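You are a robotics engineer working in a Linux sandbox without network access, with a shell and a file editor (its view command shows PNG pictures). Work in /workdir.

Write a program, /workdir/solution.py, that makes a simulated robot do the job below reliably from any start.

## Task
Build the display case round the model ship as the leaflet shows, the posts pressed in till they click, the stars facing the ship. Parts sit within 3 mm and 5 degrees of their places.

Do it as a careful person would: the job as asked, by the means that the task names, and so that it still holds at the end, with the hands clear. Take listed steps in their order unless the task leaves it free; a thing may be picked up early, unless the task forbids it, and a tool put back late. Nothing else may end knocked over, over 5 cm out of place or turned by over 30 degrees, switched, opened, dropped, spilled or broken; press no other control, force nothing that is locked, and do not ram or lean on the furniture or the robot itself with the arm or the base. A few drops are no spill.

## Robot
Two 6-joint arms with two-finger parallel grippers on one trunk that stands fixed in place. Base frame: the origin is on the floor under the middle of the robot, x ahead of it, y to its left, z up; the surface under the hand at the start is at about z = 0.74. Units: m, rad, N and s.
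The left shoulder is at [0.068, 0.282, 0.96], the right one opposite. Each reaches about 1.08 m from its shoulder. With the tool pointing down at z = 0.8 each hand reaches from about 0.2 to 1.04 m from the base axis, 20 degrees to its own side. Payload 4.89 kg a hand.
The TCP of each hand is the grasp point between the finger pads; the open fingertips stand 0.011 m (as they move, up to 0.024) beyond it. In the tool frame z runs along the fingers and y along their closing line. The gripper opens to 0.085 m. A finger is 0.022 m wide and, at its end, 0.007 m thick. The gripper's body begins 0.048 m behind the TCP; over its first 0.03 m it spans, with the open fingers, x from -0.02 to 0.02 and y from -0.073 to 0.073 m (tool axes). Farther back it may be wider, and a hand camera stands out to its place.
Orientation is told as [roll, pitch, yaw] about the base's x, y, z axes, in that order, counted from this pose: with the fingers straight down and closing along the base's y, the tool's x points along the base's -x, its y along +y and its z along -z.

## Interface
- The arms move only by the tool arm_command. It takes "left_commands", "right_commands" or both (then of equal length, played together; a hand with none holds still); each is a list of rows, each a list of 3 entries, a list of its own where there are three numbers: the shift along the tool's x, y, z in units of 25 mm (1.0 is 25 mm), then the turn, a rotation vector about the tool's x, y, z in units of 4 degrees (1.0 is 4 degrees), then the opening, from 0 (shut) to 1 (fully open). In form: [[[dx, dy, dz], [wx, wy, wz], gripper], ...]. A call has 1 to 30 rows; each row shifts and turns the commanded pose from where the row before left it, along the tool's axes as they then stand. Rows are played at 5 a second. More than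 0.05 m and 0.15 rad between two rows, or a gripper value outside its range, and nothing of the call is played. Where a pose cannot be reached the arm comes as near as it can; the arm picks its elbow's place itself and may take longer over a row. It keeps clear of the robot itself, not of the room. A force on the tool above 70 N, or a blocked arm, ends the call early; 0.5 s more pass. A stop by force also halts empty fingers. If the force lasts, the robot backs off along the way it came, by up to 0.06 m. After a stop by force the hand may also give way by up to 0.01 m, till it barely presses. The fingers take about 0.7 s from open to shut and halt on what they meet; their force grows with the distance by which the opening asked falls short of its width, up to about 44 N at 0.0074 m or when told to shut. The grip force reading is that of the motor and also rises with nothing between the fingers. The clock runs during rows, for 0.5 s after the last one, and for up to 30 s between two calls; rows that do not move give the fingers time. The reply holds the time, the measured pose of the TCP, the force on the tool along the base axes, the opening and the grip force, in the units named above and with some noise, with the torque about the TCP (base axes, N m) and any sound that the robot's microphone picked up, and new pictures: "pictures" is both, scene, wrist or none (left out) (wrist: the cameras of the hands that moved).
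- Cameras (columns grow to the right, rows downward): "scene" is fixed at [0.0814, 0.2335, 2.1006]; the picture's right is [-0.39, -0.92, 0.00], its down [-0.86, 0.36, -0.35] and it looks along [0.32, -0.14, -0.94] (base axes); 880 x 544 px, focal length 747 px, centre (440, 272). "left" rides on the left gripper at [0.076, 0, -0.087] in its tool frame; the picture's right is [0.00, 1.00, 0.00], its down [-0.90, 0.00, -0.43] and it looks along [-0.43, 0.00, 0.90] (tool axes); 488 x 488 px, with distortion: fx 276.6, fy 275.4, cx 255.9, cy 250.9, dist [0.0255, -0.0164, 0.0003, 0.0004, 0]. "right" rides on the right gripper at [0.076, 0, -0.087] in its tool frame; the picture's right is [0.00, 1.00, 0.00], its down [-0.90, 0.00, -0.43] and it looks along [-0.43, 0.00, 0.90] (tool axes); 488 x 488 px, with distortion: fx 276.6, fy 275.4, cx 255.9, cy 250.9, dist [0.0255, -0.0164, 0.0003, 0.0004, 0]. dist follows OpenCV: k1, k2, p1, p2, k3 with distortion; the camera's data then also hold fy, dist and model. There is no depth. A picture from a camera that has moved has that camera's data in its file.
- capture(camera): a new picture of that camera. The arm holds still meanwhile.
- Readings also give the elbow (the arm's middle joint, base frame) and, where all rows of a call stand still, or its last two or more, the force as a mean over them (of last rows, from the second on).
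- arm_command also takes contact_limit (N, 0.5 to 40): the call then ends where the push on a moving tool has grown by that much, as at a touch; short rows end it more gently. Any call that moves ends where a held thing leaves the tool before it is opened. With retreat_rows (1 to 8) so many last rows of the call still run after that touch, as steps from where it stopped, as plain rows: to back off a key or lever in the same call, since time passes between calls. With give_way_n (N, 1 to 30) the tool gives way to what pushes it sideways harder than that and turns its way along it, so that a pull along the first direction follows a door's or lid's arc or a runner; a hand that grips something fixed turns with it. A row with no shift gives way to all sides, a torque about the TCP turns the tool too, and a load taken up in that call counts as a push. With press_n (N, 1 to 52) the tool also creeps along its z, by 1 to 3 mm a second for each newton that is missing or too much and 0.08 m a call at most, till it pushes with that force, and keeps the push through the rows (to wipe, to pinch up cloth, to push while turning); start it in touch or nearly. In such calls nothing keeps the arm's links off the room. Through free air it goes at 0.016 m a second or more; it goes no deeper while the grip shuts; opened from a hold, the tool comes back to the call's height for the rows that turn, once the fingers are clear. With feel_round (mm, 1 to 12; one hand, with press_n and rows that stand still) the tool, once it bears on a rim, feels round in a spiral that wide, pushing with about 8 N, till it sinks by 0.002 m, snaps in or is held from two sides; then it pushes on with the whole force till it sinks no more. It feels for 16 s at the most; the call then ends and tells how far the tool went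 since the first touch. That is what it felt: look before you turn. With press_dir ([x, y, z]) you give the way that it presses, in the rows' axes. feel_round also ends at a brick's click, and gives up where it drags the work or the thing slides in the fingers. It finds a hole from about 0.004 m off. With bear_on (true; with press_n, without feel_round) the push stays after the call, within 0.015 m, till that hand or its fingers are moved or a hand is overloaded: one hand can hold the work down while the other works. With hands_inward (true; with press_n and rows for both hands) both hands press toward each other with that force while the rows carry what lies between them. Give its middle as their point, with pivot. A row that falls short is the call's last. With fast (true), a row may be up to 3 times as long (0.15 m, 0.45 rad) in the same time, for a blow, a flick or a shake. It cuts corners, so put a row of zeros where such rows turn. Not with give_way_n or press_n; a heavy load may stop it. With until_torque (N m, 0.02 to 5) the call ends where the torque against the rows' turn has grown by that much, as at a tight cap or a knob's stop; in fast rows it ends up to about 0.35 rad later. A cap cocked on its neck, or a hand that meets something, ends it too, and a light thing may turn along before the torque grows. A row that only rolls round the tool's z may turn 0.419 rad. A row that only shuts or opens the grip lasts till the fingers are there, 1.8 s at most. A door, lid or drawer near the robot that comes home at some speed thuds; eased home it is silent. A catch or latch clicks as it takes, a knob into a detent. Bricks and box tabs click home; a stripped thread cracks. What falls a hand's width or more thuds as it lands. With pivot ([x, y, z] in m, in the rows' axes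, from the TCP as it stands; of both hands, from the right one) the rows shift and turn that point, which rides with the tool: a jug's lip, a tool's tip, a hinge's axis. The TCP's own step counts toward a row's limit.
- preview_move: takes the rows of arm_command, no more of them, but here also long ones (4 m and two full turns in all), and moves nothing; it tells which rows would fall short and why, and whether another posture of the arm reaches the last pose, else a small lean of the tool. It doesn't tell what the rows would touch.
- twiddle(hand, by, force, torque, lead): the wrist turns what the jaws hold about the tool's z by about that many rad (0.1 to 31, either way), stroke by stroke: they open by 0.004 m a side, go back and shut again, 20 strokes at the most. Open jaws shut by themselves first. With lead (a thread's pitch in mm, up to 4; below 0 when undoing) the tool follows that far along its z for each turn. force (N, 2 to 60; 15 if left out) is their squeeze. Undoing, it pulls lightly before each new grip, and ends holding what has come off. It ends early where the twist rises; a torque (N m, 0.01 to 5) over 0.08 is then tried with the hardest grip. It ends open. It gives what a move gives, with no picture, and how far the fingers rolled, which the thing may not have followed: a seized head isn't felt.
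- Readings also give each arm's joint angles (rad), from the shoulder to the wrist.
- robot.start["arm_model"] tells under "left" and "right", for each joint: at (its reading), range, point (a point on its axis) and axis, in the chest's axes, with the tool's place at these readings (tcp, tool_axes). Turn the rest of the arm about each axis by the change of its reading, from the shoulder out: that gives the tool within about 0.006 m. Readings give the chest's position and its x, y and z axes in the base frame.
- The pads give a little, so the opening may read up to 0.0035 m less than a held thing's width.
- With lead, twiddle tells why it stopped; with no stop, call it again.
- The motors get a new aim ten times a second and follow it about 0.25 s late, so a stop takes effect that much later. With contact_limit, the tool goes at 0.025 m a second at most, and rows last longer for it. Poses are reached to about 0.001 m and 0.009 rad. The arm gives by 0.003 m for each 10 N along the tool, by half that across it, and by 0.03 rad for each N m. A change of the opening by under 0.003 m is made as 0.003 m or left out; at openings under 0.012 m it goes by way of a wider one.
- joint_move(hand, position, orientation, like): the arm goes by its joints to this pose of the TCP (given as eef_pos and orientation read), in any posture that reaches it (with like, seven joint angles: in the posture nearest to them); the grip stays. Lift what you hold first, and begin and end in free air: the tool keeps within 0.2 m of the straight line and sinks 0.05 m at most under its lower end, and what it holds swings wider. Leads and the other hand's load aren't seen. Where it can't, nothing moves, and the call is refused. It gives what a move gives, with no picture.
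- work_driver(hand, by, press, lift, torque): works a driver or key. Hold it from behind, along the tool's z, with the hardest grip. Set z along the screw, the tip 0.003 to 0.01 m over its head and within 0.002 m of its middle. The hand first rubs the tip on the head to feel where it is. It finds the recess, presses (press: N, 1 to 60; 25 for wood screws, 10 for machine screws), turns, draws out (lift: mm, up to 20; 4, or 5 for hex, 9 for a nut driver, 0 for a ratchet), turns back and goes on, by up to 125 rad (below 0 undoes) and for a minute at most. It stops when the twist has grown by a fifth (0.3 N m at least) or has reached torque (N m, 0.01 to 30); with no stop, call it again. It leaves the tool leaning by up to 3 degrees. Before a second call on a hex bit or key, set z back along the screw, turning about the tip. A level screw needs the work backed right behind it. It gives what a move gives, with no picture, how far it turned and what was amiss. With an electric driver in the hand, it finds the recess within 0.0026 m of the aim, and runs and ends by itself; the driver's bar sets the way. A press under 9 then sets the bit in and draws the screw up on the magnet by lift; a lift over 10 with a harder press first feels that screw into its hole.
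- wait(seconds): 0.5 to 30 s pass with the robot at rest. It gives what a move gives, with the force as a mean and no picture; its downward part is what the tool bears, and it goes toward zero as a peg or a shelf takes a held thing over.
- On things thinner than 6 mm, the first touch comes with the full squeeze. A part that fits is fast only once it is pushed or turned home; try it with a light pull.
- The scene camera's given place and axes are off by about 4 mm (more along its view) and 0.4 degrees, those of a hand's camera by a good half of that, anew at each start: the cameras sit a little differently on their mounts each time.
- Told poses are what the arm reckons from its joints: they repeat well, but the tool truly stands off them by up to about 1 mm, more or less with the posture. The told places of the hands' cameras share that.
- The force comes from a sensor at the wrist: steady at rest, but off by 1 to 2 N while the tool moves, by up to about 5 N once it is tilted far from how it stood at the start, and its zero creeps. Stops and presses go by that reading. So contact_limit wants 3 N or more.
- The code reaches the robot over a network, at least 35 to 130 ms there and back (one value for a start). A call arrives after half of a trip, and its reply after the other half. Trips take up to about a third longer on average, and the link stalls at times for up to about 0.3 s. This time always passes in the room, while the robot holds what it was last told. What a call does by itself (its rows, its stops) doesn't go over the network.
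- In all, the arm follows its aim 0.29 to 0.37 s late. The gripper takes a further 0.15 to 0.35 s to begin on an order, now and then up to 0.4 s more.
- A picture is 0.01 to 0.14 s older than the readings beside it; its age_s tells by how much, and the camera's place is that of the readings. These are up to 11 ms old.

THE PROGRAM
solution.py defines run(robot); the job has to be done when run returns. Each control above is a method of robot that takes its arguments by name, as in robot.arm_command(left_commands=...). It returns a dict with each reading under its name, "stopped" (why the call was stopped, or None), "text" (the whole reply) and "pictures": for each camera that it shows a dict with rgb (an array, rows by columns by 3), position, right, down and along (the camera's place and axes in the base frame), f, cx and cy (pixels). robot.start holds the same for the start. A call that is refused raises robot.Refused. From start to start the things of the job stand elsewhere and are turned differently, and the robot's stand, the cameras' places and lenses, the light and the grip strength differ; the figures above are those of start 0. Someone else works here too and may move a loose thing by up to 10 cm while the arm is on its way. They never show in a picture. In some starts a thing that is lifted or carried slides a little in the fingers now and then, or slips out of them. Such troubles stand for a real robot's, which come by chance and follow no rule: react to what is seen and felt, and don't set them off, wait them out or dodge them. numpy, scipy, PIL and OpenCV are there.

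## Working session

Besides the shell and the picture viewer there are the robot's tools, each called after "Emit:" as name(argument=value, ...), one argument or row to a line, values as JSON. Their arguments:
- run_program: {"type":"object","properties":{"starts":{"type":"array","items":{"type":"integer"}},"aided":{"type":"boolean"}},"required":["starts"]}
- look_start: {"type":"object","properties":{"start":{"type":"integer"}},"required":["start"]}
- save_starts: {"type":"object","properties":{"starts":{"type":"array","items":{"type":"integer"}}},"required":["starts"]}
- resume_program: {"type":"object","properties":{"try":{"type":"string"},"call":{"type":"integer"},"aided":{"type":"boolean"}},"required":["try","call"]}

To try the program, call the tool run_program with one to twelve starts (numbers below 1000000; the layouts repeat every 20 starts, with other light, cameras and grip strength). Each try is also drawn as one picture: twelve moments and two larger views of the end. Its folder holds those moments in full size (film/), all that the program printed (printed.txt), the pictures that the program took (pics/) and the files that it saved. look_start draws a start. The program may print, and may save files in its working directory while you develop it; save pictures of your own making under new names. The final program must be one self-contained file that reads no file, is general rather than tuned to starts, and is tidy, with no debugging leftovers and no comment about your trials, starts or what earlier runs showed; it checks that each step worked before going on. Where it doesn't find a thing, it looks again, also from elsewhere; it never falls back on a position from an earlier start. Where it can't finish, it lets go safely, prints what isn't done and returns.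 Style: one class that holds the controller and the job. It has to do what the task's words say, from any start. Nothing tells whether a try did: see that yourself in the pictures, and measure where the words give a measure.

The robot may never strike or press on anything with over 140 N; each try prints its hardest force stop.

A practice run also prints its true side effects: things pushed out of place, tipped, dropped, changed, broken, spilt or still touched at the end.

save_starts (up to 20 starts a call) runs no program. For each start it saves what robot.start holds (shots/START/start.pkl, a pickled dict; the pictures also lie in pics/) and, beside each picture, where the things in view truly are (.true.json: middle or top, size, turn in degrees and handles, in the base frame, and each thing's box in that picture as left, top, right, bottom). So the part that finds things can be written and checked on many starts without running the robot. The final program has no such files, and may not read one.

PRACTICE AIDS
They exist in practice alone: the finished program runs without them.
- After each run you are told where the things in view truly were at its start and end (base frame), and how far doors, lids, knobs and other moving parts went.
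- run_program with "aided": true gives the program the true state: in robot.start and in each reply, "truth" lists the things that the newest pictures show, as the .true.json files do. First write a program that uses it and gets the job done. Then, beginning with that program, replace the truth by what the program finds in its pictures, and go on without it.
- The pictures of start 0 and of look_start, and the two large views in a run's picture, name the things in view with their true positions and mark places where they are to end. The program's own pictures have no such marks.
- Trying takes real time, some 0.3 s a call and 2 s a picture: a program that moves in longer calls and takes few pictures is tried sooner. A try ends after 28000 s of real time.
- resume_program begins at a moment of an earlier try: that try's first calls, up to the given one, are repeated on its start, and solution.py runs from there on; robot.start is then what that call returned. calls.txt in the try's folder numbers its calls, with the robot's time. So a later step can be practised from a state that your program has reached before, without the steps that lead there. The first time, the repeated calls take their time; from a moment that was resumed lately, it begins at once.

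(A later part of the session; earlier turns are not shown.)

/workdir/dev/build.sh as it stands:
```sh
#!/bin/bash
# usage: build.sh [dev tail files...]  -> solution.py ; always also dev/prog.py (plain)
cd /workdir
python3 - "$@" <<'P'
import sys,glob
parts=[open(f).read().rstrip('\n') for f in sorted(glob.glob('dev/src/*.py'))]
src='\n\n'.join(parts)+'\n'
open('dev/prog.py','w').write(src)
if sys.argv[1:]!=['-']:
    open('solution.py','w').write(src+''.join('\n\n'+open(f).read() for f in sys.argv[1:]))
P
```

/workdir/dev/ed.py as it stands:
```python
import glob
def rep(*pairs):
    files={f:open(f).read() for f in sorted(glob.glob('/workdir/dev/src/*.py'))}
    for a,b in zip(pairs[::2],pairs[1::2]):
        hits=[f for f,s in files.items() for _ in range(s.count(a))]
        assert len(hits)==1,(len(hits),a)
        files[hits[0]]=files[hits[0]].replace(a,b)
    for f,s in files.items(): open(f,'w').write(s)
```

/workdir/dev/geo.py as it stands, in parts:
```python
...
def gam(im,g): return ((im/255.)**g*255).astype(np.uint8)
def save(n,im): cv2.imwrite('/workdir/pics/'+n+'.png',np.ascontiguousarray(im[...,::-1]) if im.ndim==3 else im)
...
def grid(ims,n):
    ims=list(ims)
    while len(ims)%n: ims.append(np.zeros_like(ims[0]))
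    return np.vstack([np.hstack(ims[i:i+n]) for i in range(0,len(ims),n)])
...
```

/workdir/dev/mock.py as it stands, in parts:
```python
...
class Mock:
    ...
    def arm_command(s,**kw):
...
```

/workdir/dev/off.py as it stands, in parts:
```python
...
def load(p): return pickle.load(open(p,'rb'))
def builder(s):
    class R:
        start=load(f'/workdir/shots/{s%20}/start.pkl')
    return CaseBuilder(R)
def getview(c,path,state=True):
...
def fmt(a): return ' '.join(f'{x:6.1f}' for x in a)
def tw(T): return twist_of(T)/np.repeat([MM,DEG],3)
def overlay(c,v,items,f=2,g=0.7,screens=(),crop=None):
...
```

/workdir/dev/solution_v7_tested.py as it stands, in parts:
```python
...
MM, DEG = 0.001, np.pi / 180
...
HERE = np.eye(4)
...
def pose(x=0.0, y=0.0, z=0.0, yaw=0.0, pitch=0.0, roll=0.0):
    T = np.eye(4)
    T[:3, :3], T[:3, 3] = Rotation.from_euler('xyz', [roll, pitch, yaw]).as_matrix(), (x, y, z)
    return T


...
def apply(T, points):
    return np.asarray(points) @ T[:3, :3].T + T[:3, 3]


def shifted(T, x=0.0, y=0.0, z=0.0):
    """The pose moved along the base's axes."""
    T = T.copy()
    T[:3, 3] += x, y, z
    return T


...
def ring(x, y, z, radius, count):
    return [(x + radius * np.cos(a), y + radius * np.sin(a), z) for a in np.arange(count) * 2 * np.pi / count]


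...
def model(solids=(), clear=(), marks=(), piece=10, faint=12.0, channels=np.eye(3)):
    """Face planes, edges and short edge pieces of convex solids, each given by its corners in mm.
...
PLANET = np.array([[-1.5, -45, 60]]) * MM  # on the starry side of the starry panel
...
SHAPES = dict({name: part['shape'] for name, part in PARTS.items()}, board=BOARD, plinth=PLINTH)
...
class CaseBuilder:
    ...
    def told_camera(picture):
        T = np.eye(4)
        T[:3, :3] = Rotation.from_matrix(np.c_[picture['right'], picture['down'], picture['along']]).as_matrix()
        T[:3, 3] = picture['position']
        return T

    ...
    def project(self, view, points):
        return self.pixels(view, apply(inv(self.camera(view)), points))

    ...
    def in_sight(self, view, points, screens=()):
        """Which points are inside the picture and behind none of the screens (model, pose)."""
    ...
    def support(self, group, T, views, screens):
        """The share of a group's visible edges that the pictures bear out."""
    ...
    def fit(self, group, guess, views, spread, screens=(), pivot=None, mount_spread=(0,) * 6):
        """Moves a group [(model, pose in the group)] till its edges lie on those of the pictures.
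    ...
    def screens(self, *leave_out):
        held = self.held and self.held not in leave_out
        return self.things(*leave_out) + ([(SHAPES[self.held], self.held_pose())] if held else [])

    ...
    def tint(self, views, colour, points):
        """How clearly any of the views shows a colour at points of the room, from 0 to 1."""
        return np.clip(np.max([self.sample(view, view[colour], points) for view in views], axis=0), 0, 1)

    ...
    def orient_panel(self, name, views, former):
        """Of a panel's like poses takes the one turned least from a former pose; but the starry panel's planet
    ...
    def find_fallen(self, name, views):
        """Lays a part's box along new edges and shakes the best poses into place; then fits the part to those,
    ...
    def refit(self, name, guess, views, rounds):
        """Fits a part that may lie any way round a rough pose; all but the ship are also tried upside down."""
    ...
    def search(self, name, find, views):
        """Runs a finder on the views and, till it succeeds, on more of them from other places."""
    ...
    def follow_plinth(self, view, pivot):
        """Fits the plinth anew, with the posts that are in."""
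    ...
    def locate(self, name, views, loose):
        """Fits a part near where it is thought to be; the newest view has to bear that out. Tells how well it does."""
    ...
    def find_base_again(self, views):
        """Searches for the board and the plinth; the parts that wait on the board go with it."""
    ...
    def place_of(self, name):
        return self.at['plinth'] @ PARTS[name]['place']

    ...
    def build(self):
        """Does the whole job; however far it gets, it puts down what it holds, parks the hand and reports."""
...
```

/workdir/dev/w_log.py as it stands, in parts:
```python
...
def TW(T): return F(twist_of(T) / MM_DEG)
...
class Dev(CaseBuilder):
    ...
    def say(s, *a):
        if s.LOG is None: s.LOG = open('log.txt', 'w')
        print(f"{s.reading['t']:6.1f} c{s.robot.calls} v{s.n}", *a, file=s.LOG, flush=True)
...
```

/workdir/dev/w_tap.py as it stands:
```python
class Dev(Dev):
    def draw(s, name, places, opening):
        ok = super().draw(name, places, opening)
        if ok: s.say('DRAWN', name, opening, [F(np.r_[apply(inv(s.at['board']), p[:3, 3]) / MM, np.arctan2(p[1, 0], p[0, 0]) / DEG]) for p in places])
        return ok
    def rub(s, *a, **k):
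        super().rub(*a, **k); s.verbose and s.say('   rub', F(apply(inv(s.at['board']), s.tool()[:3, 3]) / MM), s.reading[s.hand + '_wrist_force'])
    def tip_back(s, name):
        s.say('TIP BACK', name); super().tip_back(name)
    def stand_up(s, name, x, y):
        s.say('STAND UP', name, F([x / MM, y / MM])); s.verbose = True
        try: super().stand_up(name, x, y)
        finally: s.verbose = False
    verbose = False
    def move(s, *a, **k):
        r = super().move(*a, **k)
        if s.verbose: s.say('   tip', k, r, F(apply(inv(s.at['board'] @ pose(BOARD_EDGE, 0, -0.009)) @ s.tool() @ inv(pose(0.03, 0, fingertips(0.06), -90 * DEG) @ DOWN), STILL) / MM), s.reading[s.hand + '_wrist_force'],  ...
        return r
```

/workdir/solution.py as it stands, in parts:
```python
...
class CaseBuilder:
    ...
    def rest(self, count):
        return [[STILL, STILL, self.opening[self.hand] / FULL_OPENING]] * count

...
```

View /tmp/m.png

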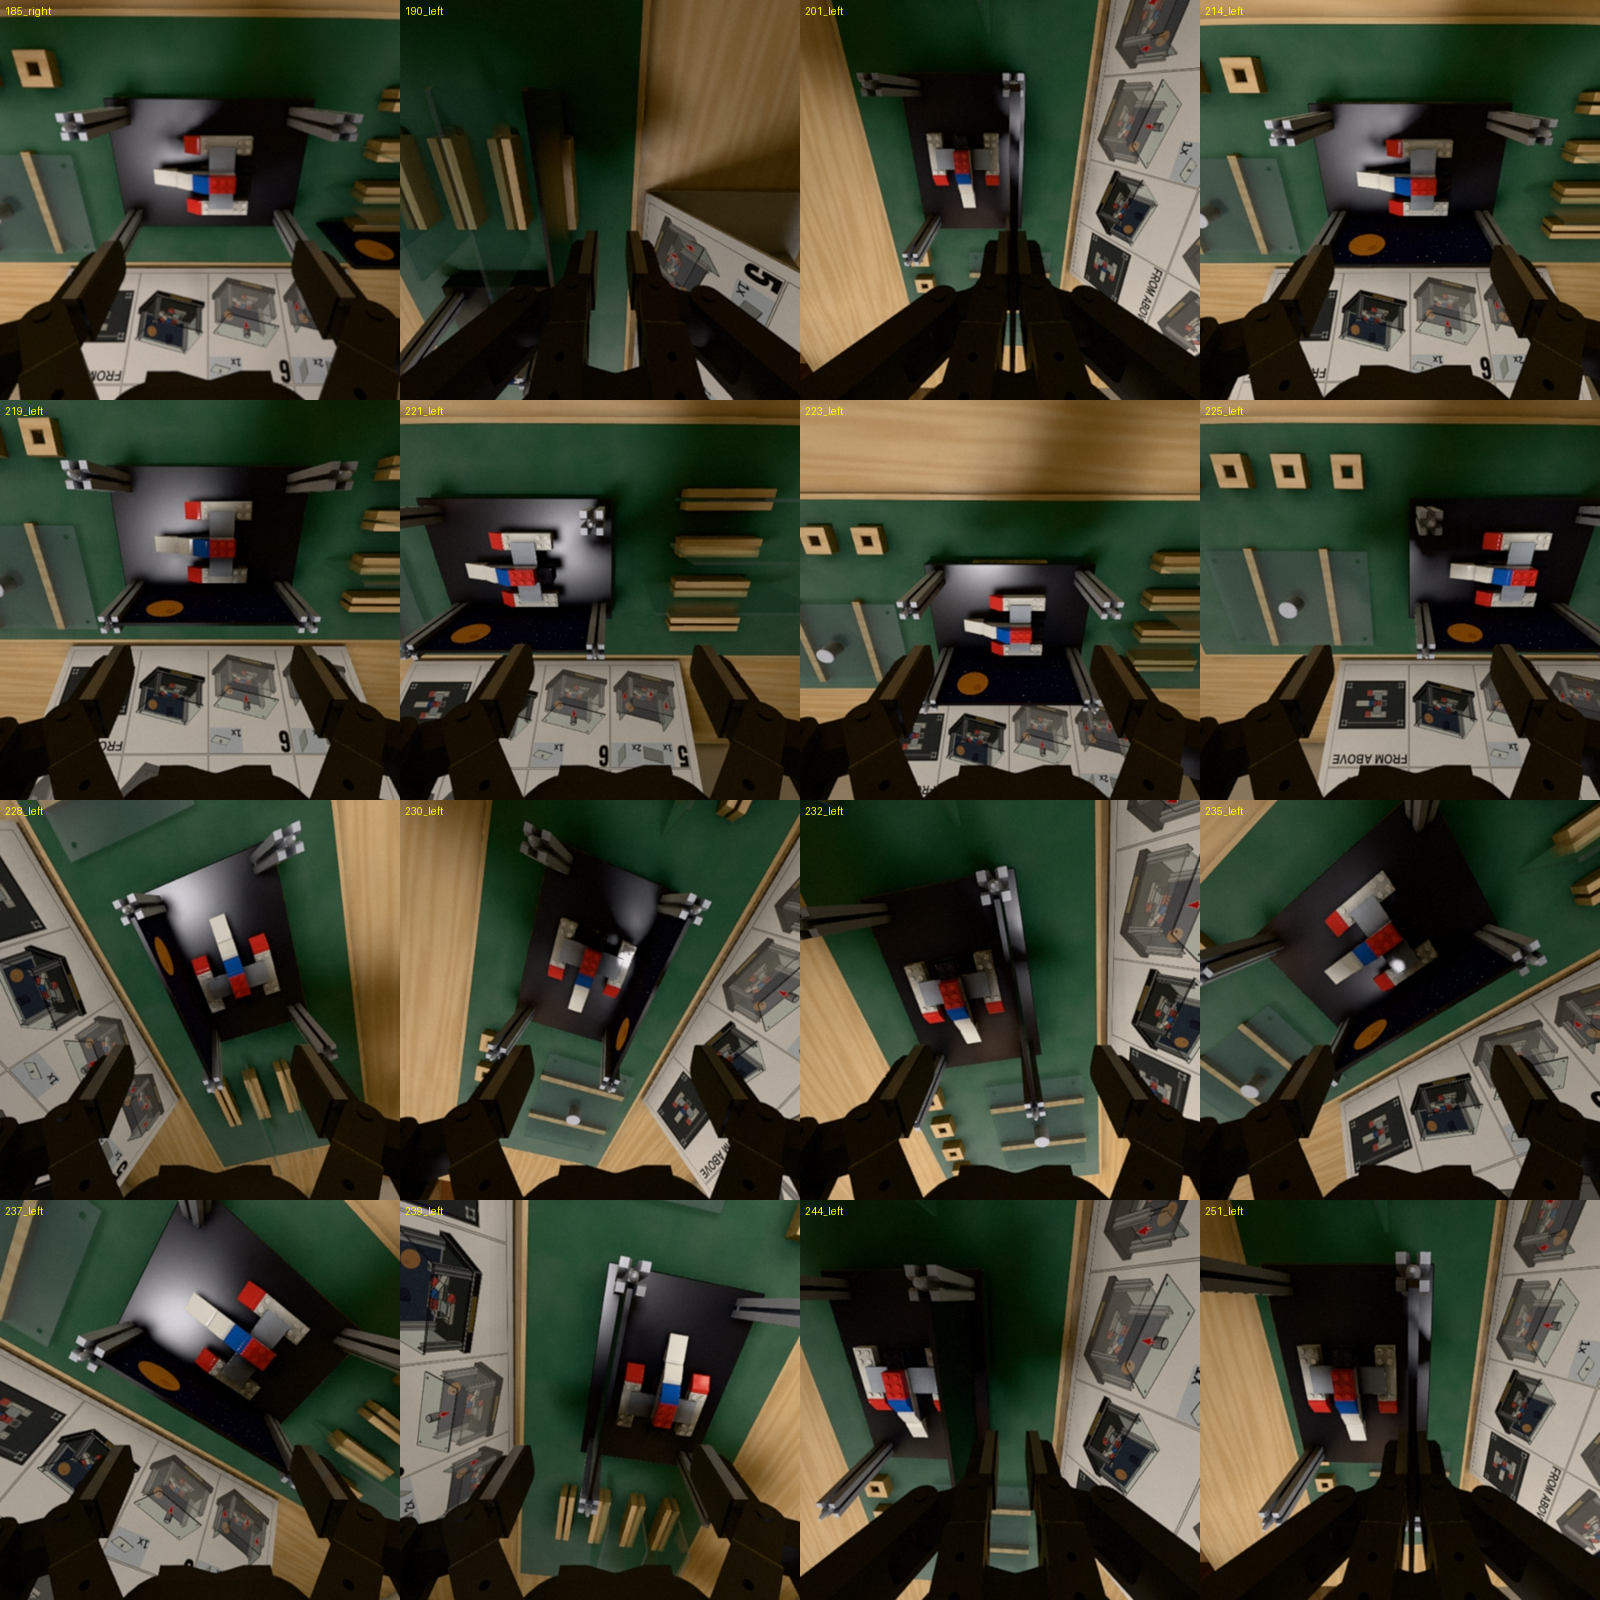

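```bash
cd /workdir; python3 - <<'E'
from PIL import Image, ImageDraw
import json,glob,os
d='runs/063_start262/pics/'
allp=sorted(os.path.basename(p)[:-4] for p in glob.glob(d+'*.png'))
i0=allp.index('251_left'); rest=allp[i0:]; print(len(rest),rest)
names=rest[:80:4]
W=Image.new('RGB',(5*320,4*320))
for i,n in enumerate(names):
    im=Image.open(d+n+'.png').convert('RGB').resize((320,320)); ImageDraw.Draw(im).text((5,5),n,fill='yellow'); W.paste(im,(320*(i%5),320*(i//5)))
W.save('/tmp/m.png')
E
cd dev; cat w_run.py; cat mock.py | head -60; ./build.sh dev/w_log.py dev/w_tap.py dev/w_run.py; tail -12 ../solution.py
```

```text
125 ['251_left', '253_left', '256_left', '258_left', '260_left', '262_left', '264_left', '265_scene', '267_left', '269_left', '271_left', '273_left', '275_left', '278_left', '280_left', '282_left', '284_left', '286_left', '288_left', '291_left', '293_left', '295_left', '297_left', '299_left', '301_left', '303_left', '306_left', '308_left', '310_left', '312_left', '314_left', '317_left', '319_left', '321_left', '323_left', '325_left', '327_left', '330_left', '332_left', '334_left', '336_left', '338_left', '340_left', '341_scene', '343_left', '345_left', '347_left', '349_left', '351_left', '353_left', '355_left', '358_left', '360_left', '362_left', '364_left', '366_left', '368_left', '370_left', '372_left', '375_left', '377_left', '379_left', '381_left', '383_left', '385_left', '387_left', '389_left', '392_left', '394_left', '396_left', '398_left', '400_left', '403_left', '428_left', '430_left', '432_left', '434_left', '436_left', '438_left', '441_left', '443_left', '445_left', '447_left', '450_left', '457_left', '470_left', '472_left', '474_left', '476_left', '478_left', '480_left', '483_left', '485_left', '487_left', '489_left', '491_left', '494_left',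 '496_left', '503_left', '512_left', '514_left', '516_left', '518_left', '520_left', '522_left', '524_left', '526_left', '528_left', '530_left', '534_left', '536_left', '545_left', '557_left', '560_left', '569_left', '579_left', '582_left', '592_left', '604_left', '607_left', '614_left', '625_left', '629_right', '637_right', '649_right']
def run(robot):
    tap = Tap(robot); c = Dev(tap); tap.owner = c; c.build()
# kinematic stand-in for planning tests
from off import *
class Mock:
    class Refused(Exception): pass
    def __init__(s,k):
        s.start=load(f'/workdir/shots/{k}/start.pkl'); s.r=dict(s.start); s.c=None; s.worst=0; s.rows=0; s.path=[]
    def arm_command(s,**kw):
        c=s.c; h='left' if 'left_commands' in kw else 'right'; T=c.tool(h); q=np.array(s.r[h+'_joint angles'],float); r=dict(s.r)
        for d,w,g in kw[h+'_commands']:
            assert norm(d)*0.025<0.05 and norm(w)*4*DEG<0.15
            T=T@step(np.r_[np.array(d)*0.025,np.array(w)*4*DEG]); s.rows+=1
            for _ in range(10):
                P,A,t=c.chain(h,q); m=np.r_[(T-t)[:3,3],twist_of(T@inv(t))[3:]]
                if norm(m)<1e-4: break
                J=np.r_[np.cross(A,t[:3,3]-P).T,A.T]; q+=np.clip(J.T@np.linalg.solve(J@J.T+1e-4*np.eye(6),m),-.3,.3)
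            s.worst=max(s.worst,norm(m)); s.path.append(T[:3,3])
        r[h+'_eef_pos']=T[:3,3]; r[h+'_orientation']=Rotation.from_matrix((T@DOWN)[:3,:3]).as_euler('xyz'); r[h+'_joint angles']=q
        r[h+'_grip_width']=max(g*0.085,s.width) ; r['stopped']=None; r['heard']=['snap'] if 'press_n' in kw else None; s.r=r; return r
class Blind(CaseBuilder):
    notes=()
    def look(s,camera=None): return None
    def locate(s,name,views,loose): s.robot.width=PARTS[name]['width']
    def follow_plinth(s,v,n): pass
    def orient_stars(s,T,v): return T
    def fit_thing(s,name,guess,*a): return guess,0
    def lower_into(s,T,feel): s.move(s.holding_at(T,0)); s.notes+=(f"put {s.hand[0]} {np.round(lean(s.tool())[:2]/DEG).astype(int)} {heading(s.tool())/DEG:.0f}",); return 0
    def fetch(s,name): super().fetch(name); s.notes+=(f"take {s.hand[0]} {np.round(lean(s.tool())[:2]/DEG).astype(int)} {heading(s.tool())/DEG:.0f}",)
    def press(s,*a,**k): s.clicked=True
def scene(k,ship=None):
    m=Mock(k); m.width=0; c=Blind(m); m.c=c; v=load(sdir(20+k)+'/v003.pkl'); P=tr(v,'black plinth')[0]['centre']; B=pose(P[0]+.005,0,.749)
    c.use('right'); c.use('left'); c.stand=dict(zip(['ship',*POSTS,'cover',*PANELS],[FORECOURT,*HOLDERS,RAILS,*[RACKS[j] for j in (3,1,0,2)]]))
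    c.at.update(board=B,plinth=pose(P[0],0,.773)); c.at.update({n:c.stand_of(n) for n in PARTS})
    t=tr(v,'model ship')[0]; c.at['ship']=pose(*t['centre'],np.radians(t['yaw']+180))@pose(0.0085,0,-0.015) if ship is None else ship
    return m,c
if __name__=='__main__':
  import time
  for k in range(int(sys.argv[1]),20,2):
    m,c=scene(k); t0=time.time(); o=c.at['ship']; e=''
    try:
        for n in (PARTS if k<3 else ['ship']): c.install_next()
    except RuntimeError as x: e=str(x)
    print(k,np.round(o[:2,3],3),c.notes,e,len(c.done),'rows',m.rows,'ik %.4f'%m.worst,'%.1fs'%(time.time()-t0),flush=True)
        s.say('STAND UP', name, F([x / MM, y / MM])); s.verbose = True
        try: super().stand_up(name, x, y)
        finally: s.verbose = False
    verbose = False
    def move(s, *a, **k):
        r = super().move(*a, **k)
        if s.verbose: s.say('   tip', k, r, F(apply(inv(s.at['board'] @ pose(BOARD_EDGE, 0, -0.009)) @ s.tool() @ inv(pose(0.03, 0, fingertips(0.06), -90 * DEG) @ DOWN), STILL) / MM), s.reading[s.hand + '_wrist_force'], F(s.width() / MM), s.att(), (s.reading['stopped'] or '')[:400])
        return r


def run(robot):
    tap = Tap(robot); c = Dev(tap); tap.owner = c; c.build()
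```

View /tmp/m.png

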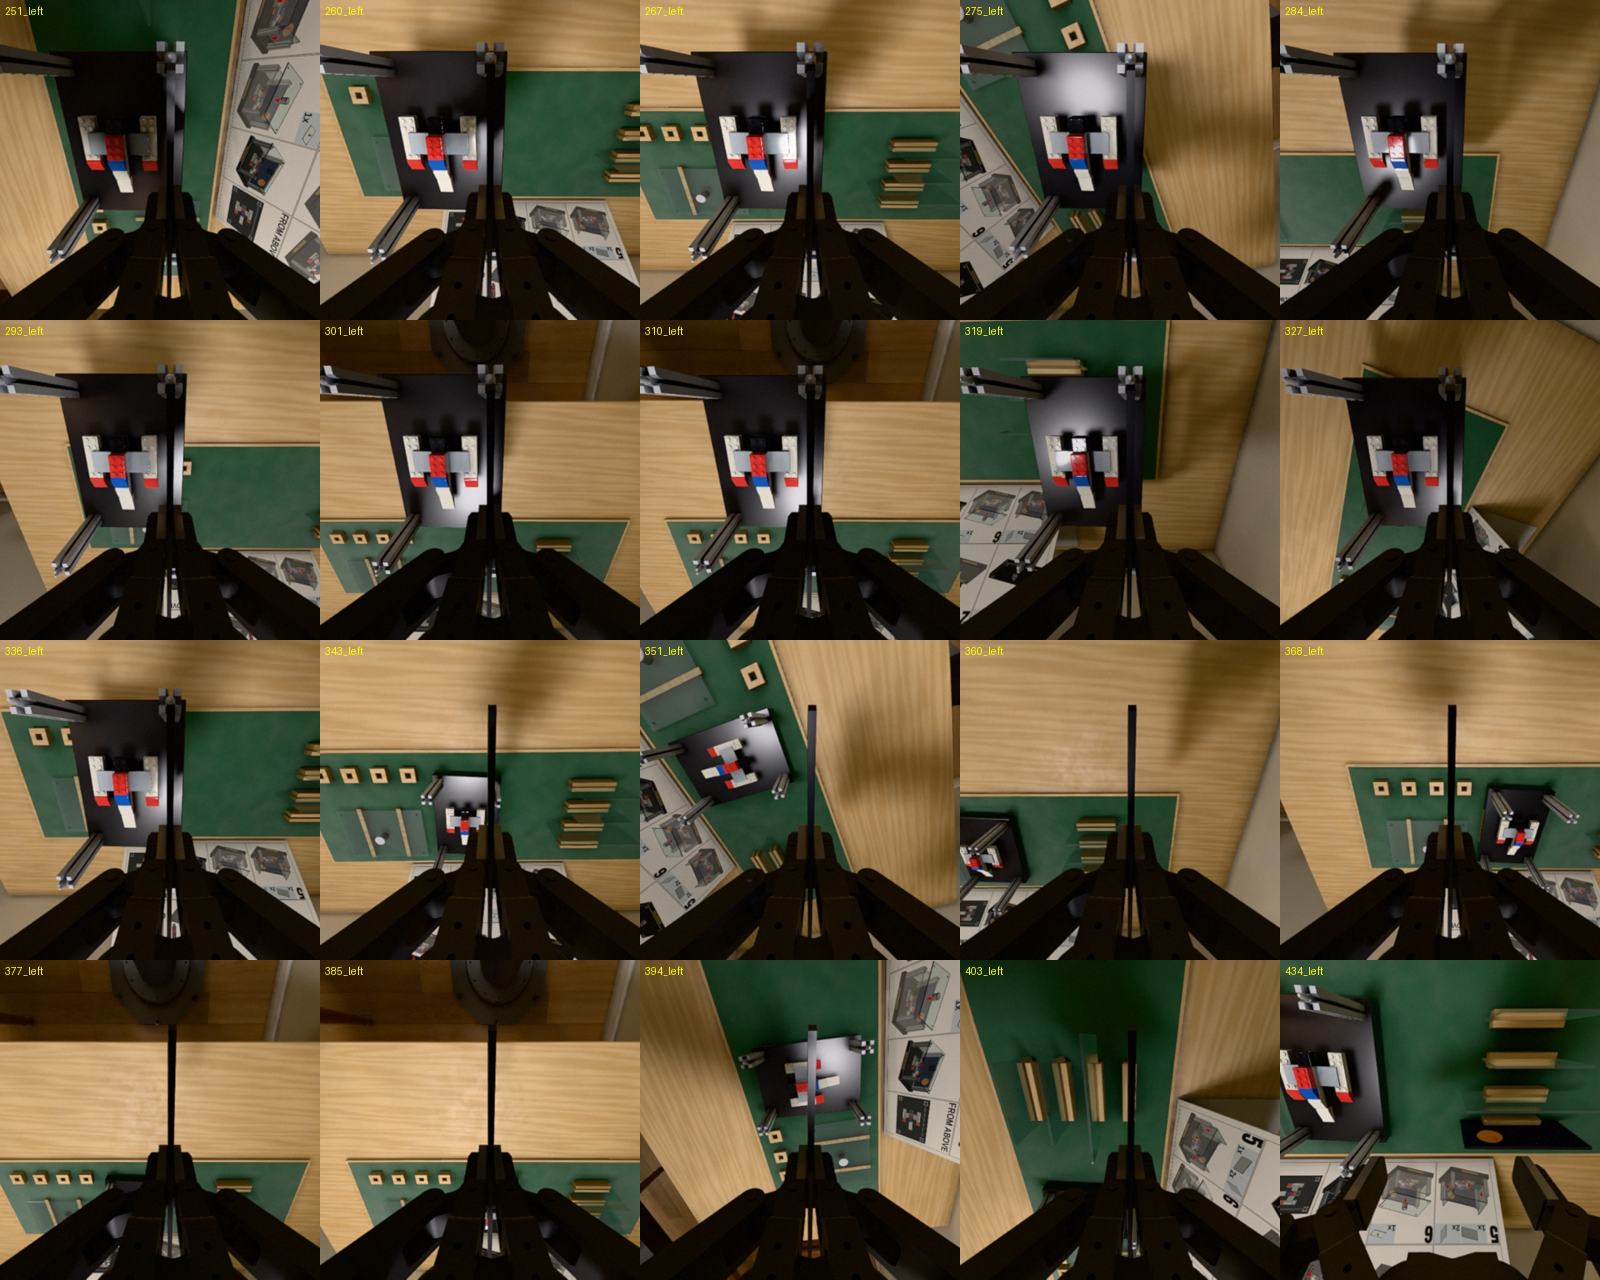

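```bash
cd /workdir/dev; cat > w_x7.py <<'E'
class Stop(Exception): pass
class Dev(Dev):
    def install_next(s):
        if 'starry panel' in s.done: raise Stop
        super().install_next()
    def hover_over(s, T):
        s.say('weight', s.reading[s.hand + '_wrist_force'])
        if s.held == 'starry panel':
            s.nth = getattr(s, 'nth', 0) + 1
            if s.nth == 2: raise Stop
        return super().hover_over(T)
    def is_in(s, name):
        ok = super().is_in(name); s.say('is_in', name, ok, TW(inv(s.place_of(name)) @ s.at[name])); return ok
def run(robot):
    tap = Tap(robot); c = Dev(tap); tap.owner = c
    with contextlib.suppress(Stop): c.build()
E
./build.sh dev/w_log.py dev/w_x7.py; grep -c "class Tap" w_log.py; cat off.py
```

```text
1
# offline helpers on logged views
import sys; sys.path.insert(0,'/workdir/dev')
import pickle, glob, numpy as np, cv2
from prog import *
from geo import save, grid, gam
def load(p): return pickle.load(open(p,'rb'))
def builder(s):
    class R:
        start=load(f'/workdir/shots/{s%20}/start.pkl')
    return CaseBuilder(R)
def getview(c,path,state=True):
    d=load(path) if isinstance(path,str) else path; v=dict(d,rgb=d['rgb'].astype(np.float32),screens=[])
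    if d['camera'] in HANDS: v['screens']=[(gripper_model(round(d['width']/MM),False),d['carrier'])]
    if 'green' not in v:
        r, g, b = np.log(cv2.GaussianBlur(v['rgb'], (0, 0), 0.7) + 10).transpose(2, 0, 1)
        v.update(green=np.minimum(g - r - 0.15, g - b + 0.15) / 0.15, red=(r - np.maximum(g, b) - 0.7) / 0.4, blue=(b - np.maximum(r, g) - 0.28) / 0.25, warm=r - b)
    if state:
        c.mount=dict(d['mount']); c.at=dict(d['at']); c.held=d['held']; c.grasp=d['grasp']; c.hand=d['hand']
        if d['camera'] in HANDS:
            T=d['carrier']; c.reading=dict(c.reading); h=d['camera']
            c.reading[h+'_eef_pos']=T[:3,3]; c.reading[h+'_orientation']=Rotation.from_matrix((T@DOWN)[:3,:3]).as_euler('xyz'); c.reading[h+'_grip_width']=d['width']
    return v
def tr(v,name): return [t for t in v['truth'] if t['name']==name]
def fmt(a): return ' '.join(f'{x:6.1f}' for x in a)
def tw(T): return twist_of(T)/np.repeat([MM,DEG],3)
def overlay(c,v,items,f=2,g=0.7,screens=(),crop=None):
    im=cv2.resize(gam(v['rgb'],g),None,fx=f,fy=f,interpolation=cv2.INTER_CUBIC); allp=[]
    P=lambda p:tuple(np.rint(((p+0.5)*f-0.5)*16).astype(int))
    for shape,T in items:
        e=c.edges(v,shape,T,[*items,*screens],T,4)
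        if e is None: continue
        miss,h=c.peaks(e['sharp'],1.0); allp.append(e['uv'])
        for uv,t,m,hh in zip(e['uv'],e['tangent'],miss,h):
            col=(0,255,0) if abs(m)<0.5 and hh>.5 else (255,255,0) if abs(m)<1.1 and hh>.5 else (255,0,255)
            cv2.line(im,P(uv-0.45*t),P(uv+0.45*t),col,1,cv2.LINE_AA,4)
    if crop:
        p=np.concatenate(allp) if allp else np.array([[244,244]]); m=(p.min(0)+p.max(0))/2*f; M=np.float32([[1,0,crop[0]/2-m[0]],[0,1,crop[1]/2-m[1]]]).round()
        im=cv2.warpAffine(im,M,crop)
    return np.ascontiguousarray(im[::-1,::-1]) if v['camera']!='scene' else im
def sdir(s): return sorted(glob.glob(f'/workdir/runs/*_start{s}'))[-1]

def old(c,path):
    """a view of the first aided batch"""
    d=load(path); last=d['last']; c.reading=last
    h='scene' if 'dist' not in d else min(HANDS,key=lambda h:norm(np.subtract(last[h+'_eef_pos'],d['position'])))
    if h in HANDS: c.hand=h
    v=c.view_of(h,d); v['truth']=d['truth']; v['told']=inv(v['carrier'])@c.told_camera(d); return v
```

Emit:
run_program(
  starts=[262],
  aided=true,
)

```text
start 262: the program ran to its end; ended at 336 s after 169 calls; force stops 0; side effects: none; picture: runs/064_start262/film.png
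truly, at the start (base frame, m): model ship middle [0.513, 0.022, 0.755], turned 159.0 degrees; short clear panel middle [0.653, 0.225, 0.794], turned -90.0 degrees; short clear panel middle [0.703, 0.225, 0.794], turned -90.0 degrees; long clear panel middle [0.753, 0.225, 0.794], turned -90.0 degrees; starry panel middle [0.803, 0.225, 0.794], turned -90.0 degrees; clear cover middle [0.778, -0.25, 0.772], turned -90.0 degrees; corner post middle [0.628, -0.165, 0.808], turned -90.0 degrees; corner post middle [0.628, -0.225, 0.808], turned -90.0 degrees; corner post middle [0.628, -0.285, 0.808], turned -90.0 degrees; corner post middle [0.628, -0.345, 0.808], turned -90.0 degrees; black plinth middle [0.723, 0.0, 0.774], turned -90.0 degrees; project board middle [0.728, 0.0, 0.756], turned -90.0 degrees
truly, at the end (base frame, m): model ship middle [0.723, -0.008, 0.806], turned -90.0 degrees; short clear panel middle [0.653, 0.225, 0.794], turned -90.0 degrees; short clear panel middle [0.703, 0.225, 0.794], turned -90.0 degrees; long clear panel middle [0.753, 0.225, 0.794], turned -90.0 degrees; starry panel middle [0.779, 0.0, 0.818], turned -90.0 degrees; clear cover middle [0.778, -0.25, 0.772], turned -90.0 degrees; corner post middle [0.78, 0.086, 0.817], turned -90.0 degrees; corner post middle [0.668, 0.086, 0.817], turned -90.0 degrees; corner post middle [0.779, -0.086, 0.817], turned -90.0 degrees; corner post middle [0.667, -0.086, 0.817], turned -90.0 degrees; black plinth middle [0.723, 0.0, 0.774], turned -90.0 degrees; project board middle [0.728, 0.0, 0.756], turned -90.0 degrees; leaflet middle [0.983, 0.0, 0.873], turned -90.0 degrees
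```

```bash
cd /workdir; grep -n "starry\|weight" runs/064_start262/log.txt | cut -c1-200; tail -8 runs/064_start262/log.txt | cut -c1-200; cat runs/063_start262/pics/214_left.json; ls runs/064_start262/*.pkl | tail -3; echo; echo "starry inspect supports in earlier harness runs:"; grep -h -A12 "let go" runs/0[2-5]*/log.txt | grep "locate starry panel" | awk '{print $8}' | sort -n | tr '\n' ' '
```

```text
9:  96.1 c44 v17 weight [0.5, 0.5, -0.2]
22: 133.7 c63 v20 weight [0.1, 0.2, -0.5]
40: 177.3 c85 v23 weight [0.3, 0.0, -1.5]
58: 216.4 c107 v26 weight [-0.6, 0.9, -1.4]
76: 259.8 c133 v29 weight [-0.7, 0.6, -0.8]
91: 285.4 c148 v31 is_in starry panel False [24.0 225.0 -24.0 0.0 0.0 0.0]
92: 285.4 c148 v31 == fetch starry panel
93: 299.1 c152 v32 locate starry panel q 0.76 moved [-0.5 0.9 0.0 -0.0 -0.3 -0.0] err [0.6 0.5 -0.7] yaw -0.2 tilt 0.3/0
94: 307.5 c157 v32 fetched starry panel w [2.9] F 32.9 left lean [0.1 -0.3] yaw -90 hold [-0.0 -0.0 75.9] err [0.7 0.7 -1.0] yaw -0.1 tilt 0.3/0
95: 307.5 c157 v32 weight [1.2, -0.4, 0.1]
102: 336.3 c169 v34 locate starry panel q 0.66 moved [0.3 -0.1 1.1 0.1 0.3 0.1] err [1.0 -0.4 0.4] yaw -0.3 tilt 0.3/0
103: 336.3 c169 v34 is_in starry panel True [0.3 -0.1 1.1 0.1 0.3 0.1]
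 323.4 c162 v33 lowered False [0.1 -0.3 -0.2 -0.1 0.0 -0.2] F [0.5, -0.3, 1.5]
 325.0 c163 v33 press 5  [779.9 0.4 849.9] [0.1, 0.4, 4.3] False
 325.0 c163 v33 let go [0.2 -0.3 -0.2 -0.1 -0.1 -0.2]
 336.3 c169 v34 plinth q 0.87 moved [-0.4 -0.7 0.0 0.0 0.0 -0.1]
 336.3 c169 v34 locate starry panel q 0.66 moved [0.3 -0.1 1.1 0.1 0.3 0.1] err [1.0 -0.4 0.4] yaw -0.3 tilt 0.3/0
 336.3 c169 v34 is_in starry panel True [0.3 -0.1 1.1 0.1 0.3 0.1]
 336.3 c169 v34 locate ship q 0.84 moved [0.3 -0.5 0.1 -0.8 0.0 -0.1] err [0.6 0.2 -1.2] yaw -0.5 tilt 0.8/0
 336.3 c169 v34 is_in ship True [0.3 -0.5 0.1 -0.8 0.0 -0.1]
{"position": [0.6472, -0.0005, 1.0202], "right": [0.0038, 1.0, 0.0019], "down": [0.9009, -0.0042, 0.4339], "along": [0.434, 0.0001, -0.9009], "f": 276.6, "cx": 255.9, "cy": 250.9, "fy": 275.4, "dist": [0.0255, -0.0164, 0.0003, 0.0004, 0], "model": "radial", "age_s": 0.099}runs/064_start262/v032.pkl
runs/064_start262/v033.pkl
runs/064_start262/v034.pkl

starry inspect supports in earlier harness runs:
0.48 0.48 0.52 0.55 0.58 0.60 0.60 0.62 0.62 0.65 0.65 0.65 0.67 0.70 0.71 0.71 0.71 0.72 0.72 0.72 0.73 0.73 0.73 0.74 0.74 0.75 0.75 0.75 0.75 0.75 0.75 0.76 0.76 0.76 0.76 0.76 0.76 0.76 0.76 0.77 0.77 0.77 0.77 0.77 0.77 0.78 0.78 0.78 0.78 0.78 0.78 0.79 0.79 0.79 0.79 0.79 0.79 0.79 0.80 0.80 0.80 0.81 0.81 0.82 0.83 0.83 0.84 0.84 0.84 0.84 0.84 0.84 0.84 0.85 0.85 0.85 0.85 0.85 0.86 0.86 0.86 0.86 0.87 0.87 0.87 0.87 0.88 0.90 0.90 0.90 0.90 0.90 0.90 0.90 0.90 0.91 0.91 0.92 
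```

```bash
cd /workdir/dev; cat > t20.py <<'E'
from off import *
import json
from PIL import Image
c=builder(262); v0=getview(c,'/workdir/runs/064_start262/v034.pkl'); d=load('/workdir/runs/064_start262/v034.pkl')
c.stand=d['stand']; c.level=d['level']; c.home=d['home']
st=load('/workdir/shots/2/start.pkl')
j0=json.load(open('/workdir/runs/063_start262/pics/000_left.json'))
told=inv(pose(0,0,0))
def view(n,width=0.085):
    j=json.load(open(f'/workdir/runs/063_start262/pics/{n}_left.json')); rgb=np.array(Image.open(f'/workdir/runs/063_start262/pics/{n}_left.png').convert('RGB'))
    cam=c.told_camera(j)
    M=np.eye(4); M[:3,:3]=Rotation.from_matrix(np.c_[[0,1,0],[-0.9,0,-0.434],[-0.434,0,0.9]]).as_matrix(); M[:3,3]=[0.076,0,-0.087]
    carrier=shifted(cam@inv(M0),z=c.level['left'])
    return getview(c,dict(d,rgb=rgb,carrier=carrier,width=width),state=False)
c2=builder(262); M0=c2.mount['left']
V={n:view(n) for n in (214,219,221,223,225,228,230,232,235,237,239)}
name='starry panel'
c.follow_plinth(V[214],c.at['plinth']); P=c.place_of(name)
print('plinth',P[:3,3])
for n,v in V.items(): print(n,'%.2f'%c.support([(SHAPES[name],HERE)],P,[v],c.screens(name)), 'planet',c.tint([v],'warm',apply(P,PLANET)), c.in_sight(v,apply(P,PLANET),c.screens(name)))
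for k in range(6):
    c.at[name]=P
    try: print(c.locate(name,[V[214]],(0.7, 0.4, 1, 0.1, 0.5, 0.3)),fmt(tw(inv(P)@c.at[name])))
    except RuntimeError as e: print(e)
c.at.pop(name,None); c.lost[name]=P
far=[V[n] for n in (219,221,223,225,228,230)]; close=[V[n] for n in (232,235,237,239)]
for seed in range(4):
    c.random=np.random.default_rng(seed); c.at.pop(name,None)
    rough=c.find_fallen(name,far); print('rough',fmt(tw(inv(P)@rough)))
    g=[T for T in (rough,c.find_fallen(name,far+close)) if T is not None]
    T,s=max((c.refit(name,T,close,6) for T in g),key=lambda f:f[1]); print('fine %.2f'%s,fmt(tw(inv(P)@T)))
    c.at[name]=T; c.orient_panel(name,close,P); print('oriented',fmt(tw(inv(P)@c.at[name])),c.is_in(name))
save('/tmp/m.png',grid([overlay(c,V[n],[(SHAPES[name],P)],screens=c.screens(name),crop=(700,600)) for n in (214,223,232,237)],2)) if 0 else cv2.imwrite('/tmp/m.png',np.vstack([np.hstack([overlay(c,V[n],[(SHAPES[name],P)],screens=c.screens(name),crop=(700,600)) for n in r]) for r in ((214,223),(232,237))])[...,::-1])
E
time python3 t20.py
```

```text
plinth [7.77372484e-01 3.65320915e-04 7.74188512e-01]
214 0.38 planet [1.] [ True]
219 0.63 planet [1.] [ True]
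221 0.30 planet [1.] [ True]
223 0.59 planet [1.] [ True]
225 0.36 planet [1.] [ True]
228 0.60 planet [1.] [ True]
230 0.15 planet [1.] [ True]
232 0.52 planet [0.70111394] [ True]
235 0.24 planet [1.] [ True]
237 0.49 planet [1.] [ True]
239 0.10 planet [0.] [ True]
0.4827586206896552    0.5    0.0    0.8    0.0    0.4   -0.1
0.75    1.1   -0.1   -0.9   -0.1    0.7   -0.7
the starry panel is not where it was
0.4827586206896552    0.5    0.0    0.8    0.0    0.4   -0.1
0.45    0.7    0.4   -0.7    0.0    1.3    0.2
0.5    1.1    0.7   -0.6   -0.1   -0.1   -0.6
rough   -8.2    3.1    4.3    2.0    4.3    1.3
fine 0.63   -5.0    1.6   -8.6   -0.7    6.2   -0.4
oriented   -5.0    1.6   -8.6   -0.7    6.2   -0.4 False
rough   -2.7    2.2   95.2 -179.7    0.1    5.7
fine 0.50   -0.9    4.7   91.9  179.3   -0.7   -8.3
oriented   -9.2    3.9    2.2   -0.5    5.3   -0.5 FalseTraceback (most recent call last):
  File "/workdir/dev/t20.py", line 29, in <module>
    rough=c.find_fallen(name,far); print('rough',fmt(tw(inv(P)@rough)))
                                                        ~~~~~~^~~~~~
ValueError: matmul: Input operand 1 does not have enough dimensions (has 0, gufunc core with signature (n?,k),(k,m?)->(n?,m?) requires 1)

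real	0m30.231s
user	0m42.133s
sys	0m1.394s
```

View /tmp/m.png

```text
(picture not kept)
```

```bash
cd /workdir/dev; cat > t21.py <<'E'
from off import *
import re,os
name='starry panel'; items=[]
for log in sorted(glob.glob('/workdir/runs/0[2-6]*/log.txt')):
    L=open(log).read().split('\n')
    for i,l in enumerate(L):
        if 'locate starry panel' in l and any('plinth q' in x for x in L[i-1:i]):
            n=int(re.search(r' v(\d+)',l).group(1)); p=f'{os.path.dirname(log)}/v{n:03d}.pkl'
            if os.path.exists(p): items.append((p,float(l.split(' q ')[1].split()[0])))
print(len(items)); pickle.dump(items,open('starry_views.pkl','wb'))
tiles=[]; res=[]
for p,q in items:
    s=int(p.split('_start')[1].split('/')[0]); c=builder(s); v=getview(c,p); d=load(p); c.home=d['home']
    try: c.follow_plinth(v,c.at['plinth'])
    except Exception as e: print(p,e); continue
    P=c.place_of(name); ys,zs=np.meshgrid(np.arange(82,-82,-0.5),np.arange(90,0,-0.5))
    pts=apply(P,np.stack([0*ys-1.5,ys,zs],-1)*MM); uv=c.project(v,pts).astype(np.float32)
    im=cv2.remap(v['rgb'],uv,None,cv2.INTER_LINEAR); r=im[...,0]; m=(r>0.5*np.median(r[(abs(ys+45)<5)&(abs(zs-60)<5)])+0.5*np.median(r))&(abs(ys+45)<24)&(abs(zs-60)<24)
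    res.append((ys[m].mean(),zs[m].mean(),2*ys[m].std(),2*zs[m].std(),q,s))
    if len(tiles)<20: tiles.append(gam(im,0.7))
res=np.array(res); print(np.round(np.percentile(res[:,:4],[2,25,50,75,98],axis=0),1))
cv2.imwrite('/tmp/m2.png',np.vstack([np.hstack(tiles[i:i+4]) for i in range(0,20,4)])[...,::-1])
E
time python3 t21.py
```

```text
45
[[-43.8  59.6  17.6  17.9]
 [-43.6  59.9  17.8  18.1]
 [-43.4  60.3  17.9  18.2]
 [-43.1  60.5  17.9  18.4]
 [-42.2  61.1  18.8  19.5]]
real	0m5.039s
user	0m9.409s
sys	0m0.092s
```

View /tmp/m2.png

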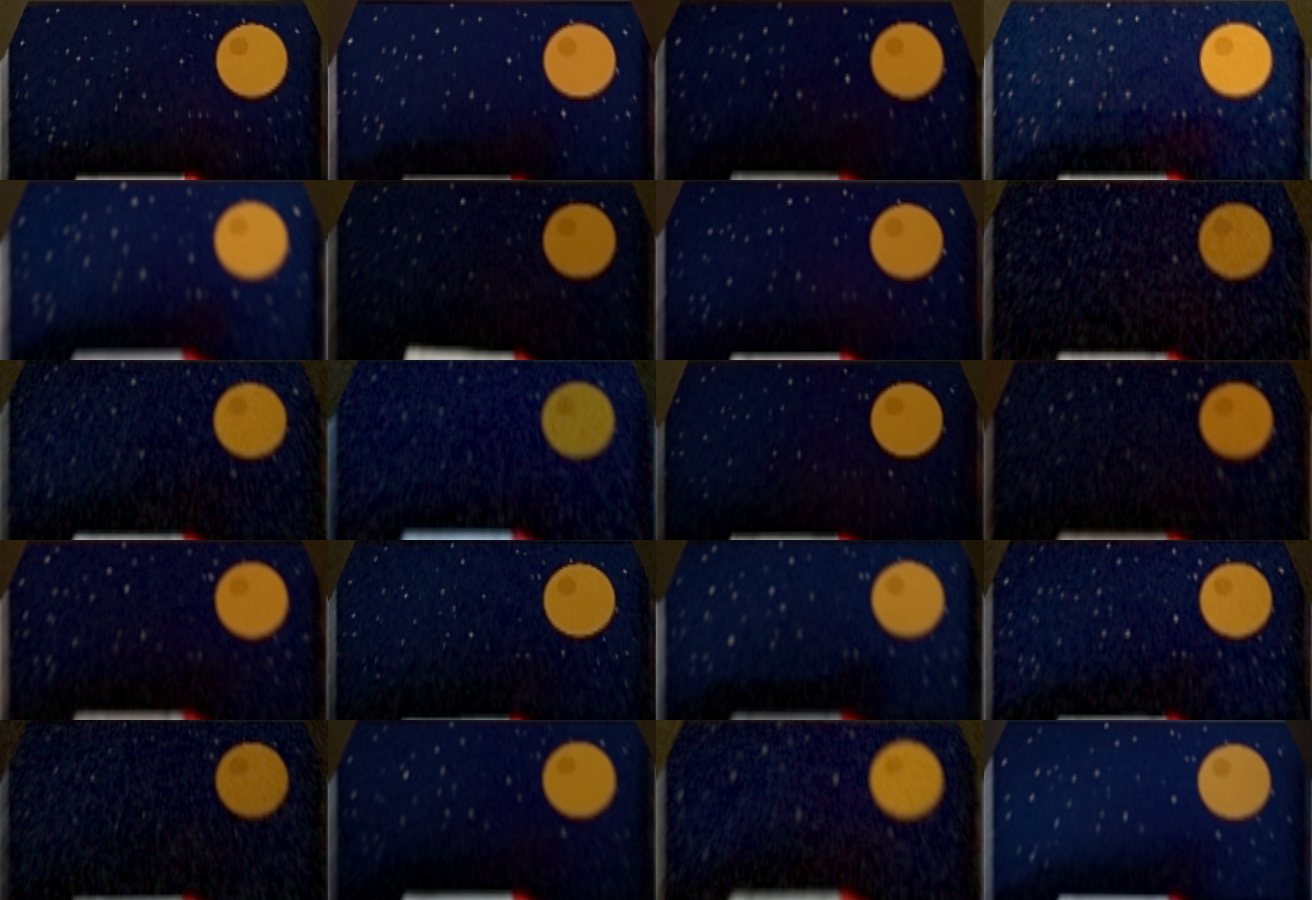

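```bash
cd /workdir/dev; python3 - <<'E'
from ed import rep
rep('''PLANET = np.array([[-1.5, -45, 60]]) * MM  # on the starry side of the starry panel
''','''PLANET = np.array([[-1.5, -43.4, 60.3]]) * MM  # on the starry side of the starry panel
PLANET_RIM = model(marks=[np.roll(ring(0, 0, 0, 18.2, 16), 1, axis=1) + PLANET / MM])
''',
'''    # ----- Finding a fallen part by its straight edges -----
''','''    def stars_are_in(self, views):
        """Whether the planet is seen where it belongs. The dark panel's own edges hardly show against the plinth."""
        place, screens = self.place_of('starry panel'), self.screens('starry panel')
        return self.fit([(PLANET_RIM, HERE)], place, views, (0.5, 0.7, 1, 0, 0, 0), screens)[1] > 0.6

    # ----- Finding a fallen part by its straight edges -----
''',
'''            self.find_base_again(views)
        else:
''','''            self.find_base_again(views)
        elif name == 'starry panel' and self.stars_are_in(views):
            self.at[name] = self.place_of(name)
        else:
''')
E
./build.sh -; cat > t22.py <<'E'
from off import *
items=pickle.load(open('starry_views.pkl','rb')); out=[]
def q(c,views,off=HERE):
    place=c.place_of('starry panel')@off
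    T,s=c.fit([(PLANET_RIM,HERE)],place,views,(0.5,0.7,1,0,0,0),c.screens('starry panel')); return s,tw(inv(place)@T)[:3]
for p,q0 in items:
    s=int(p.split('_start')[1].split('/')[0]); c=builder(s); v=getview(c,p); d=load(p); c.home=d['home']; c.follow_plinth(v,c.at['plinth'])
    a,t=q(c,[v]); out.append([q0,a,*t]+[q(c,[v],o)[0] for o in (pose(z=0.006),pose(z=-0.012),pose(0.0095),pose(-0.0095),pose(y=0.087),pose(y=0.006))])
np.set_printoptions(suppress=True,linewidth=150); print(np.round(np.percentile(out,[0,5,50,95,100],axis=0),2))
src=open('t20.py').read().split("name='starry panel'")[0]; exec(src)
c.follow_plinth(V[214],c.at['plinth'])
print(q(c,[V[214]]), q(c,[V[n] for n in (219,221,223,225,228,230)]))
E
time python3 t22.py
echo "inspect supports (lowest) per part:"; for k in ship "left post" "right post" "right panel" "left panel" "front panel" cover; do echo -n "$k: "; grep -h -A1 "plinth q" ../runs/0[2-6]*/log.txt | grep "locate.* $k q" | sed 's/.* q \([0-9.]*\) .*/\1/' | sort -n | head -12 | tr '\n' ' '; echo; done
cat > /workdir/solution.py <<'E'
def run(robot):
    print(robot.start['t'], robot.start['left_wrist_force'], robot.start['left_grip_width'], robot.start['left_eef_pos'])
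    def weigh(tag):
        r = robot.arm_command(left_commands=[[[0,0,0],[0,0,0],g]]*3); print(tag, r['left_wrist_force'], r['left_wrist_torque'], r['left_eef_pos'])
    g = 0.0
    weigh('hanging'); weigh('hanging')
    r = robot.arm_command(left_commands=[[[0,0,0.2],[0,0,0],0]]*30, contact_limit=5); print(r['stopped'], r['left_wrist_force'], r['left_eef_pos'])
    g = 0.2; weigh('open'); weigh('open')
E
```

```text
[[ 0.48  0.   -0.17 -0.28 -0.5   0.    0.    0.    0.    0.    0.  ]
 [ 0.53  0.87 -0.13 -0.24 -0.46  0.06  0.01  0.02  0.11  0.    0.13]
 [ 0.77  0.87 -0.    0.03 -0.03  0.1   0.1   0.17  0.16  0.1   0.19]
 [ 0.9   0.87  0.08  0.49  0.29  0.15  0.2   0.32  0.34  0.17  0.25]
 [ 0.9   0.87  0.1   0.5   0.32  0.2   0.23  0.44  0.39  0.17  0.35]]
(np.float64(0.8730180752873928), array([-0.06883064, -0.252803  , -0.02040802])) (np.float64(0.7329000907465998), array([ 0.13017775, -0.51578307,  0.09833272]))
inspect supports (lowest) per part:
ship: 0.68 0.73 0.78 0.79 0.81 0.81 0.81 0.82 0.82 0.82 0.84 0.84 
left post: 0.71 0.71 0.72 0.73 0.74 0.75 0.75 0.75 0.76 0.77 0.77 0.77 
right post: 0.64 0.72 0.73 0.73 0.74 0.74 0.76 0.76 0.76 0.77 0.79 0.79 
right panel: 0.61 0.65 0.67 0.72 0.72 0.74 0.75 0.76 0.76 0.76 0.79 0.79 
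left panel: 0.80 0.83 0.83 0.84 0.84 0.84 0.85 0.86 0.87 0.87 0.87 0.89 
front panel: 0.63 0.69 0.70 0.70 0.72 0.73 0.75 0.76 0.77 0.78 0.79 0.80 
cover: 0.61 0.64 0.68 0.70 0.71 0.72 0.72 0.72 0.75 0.75 0.75 0.75 
real	0m8.591s
user	0m14.270s
sys	0m0.116s
```

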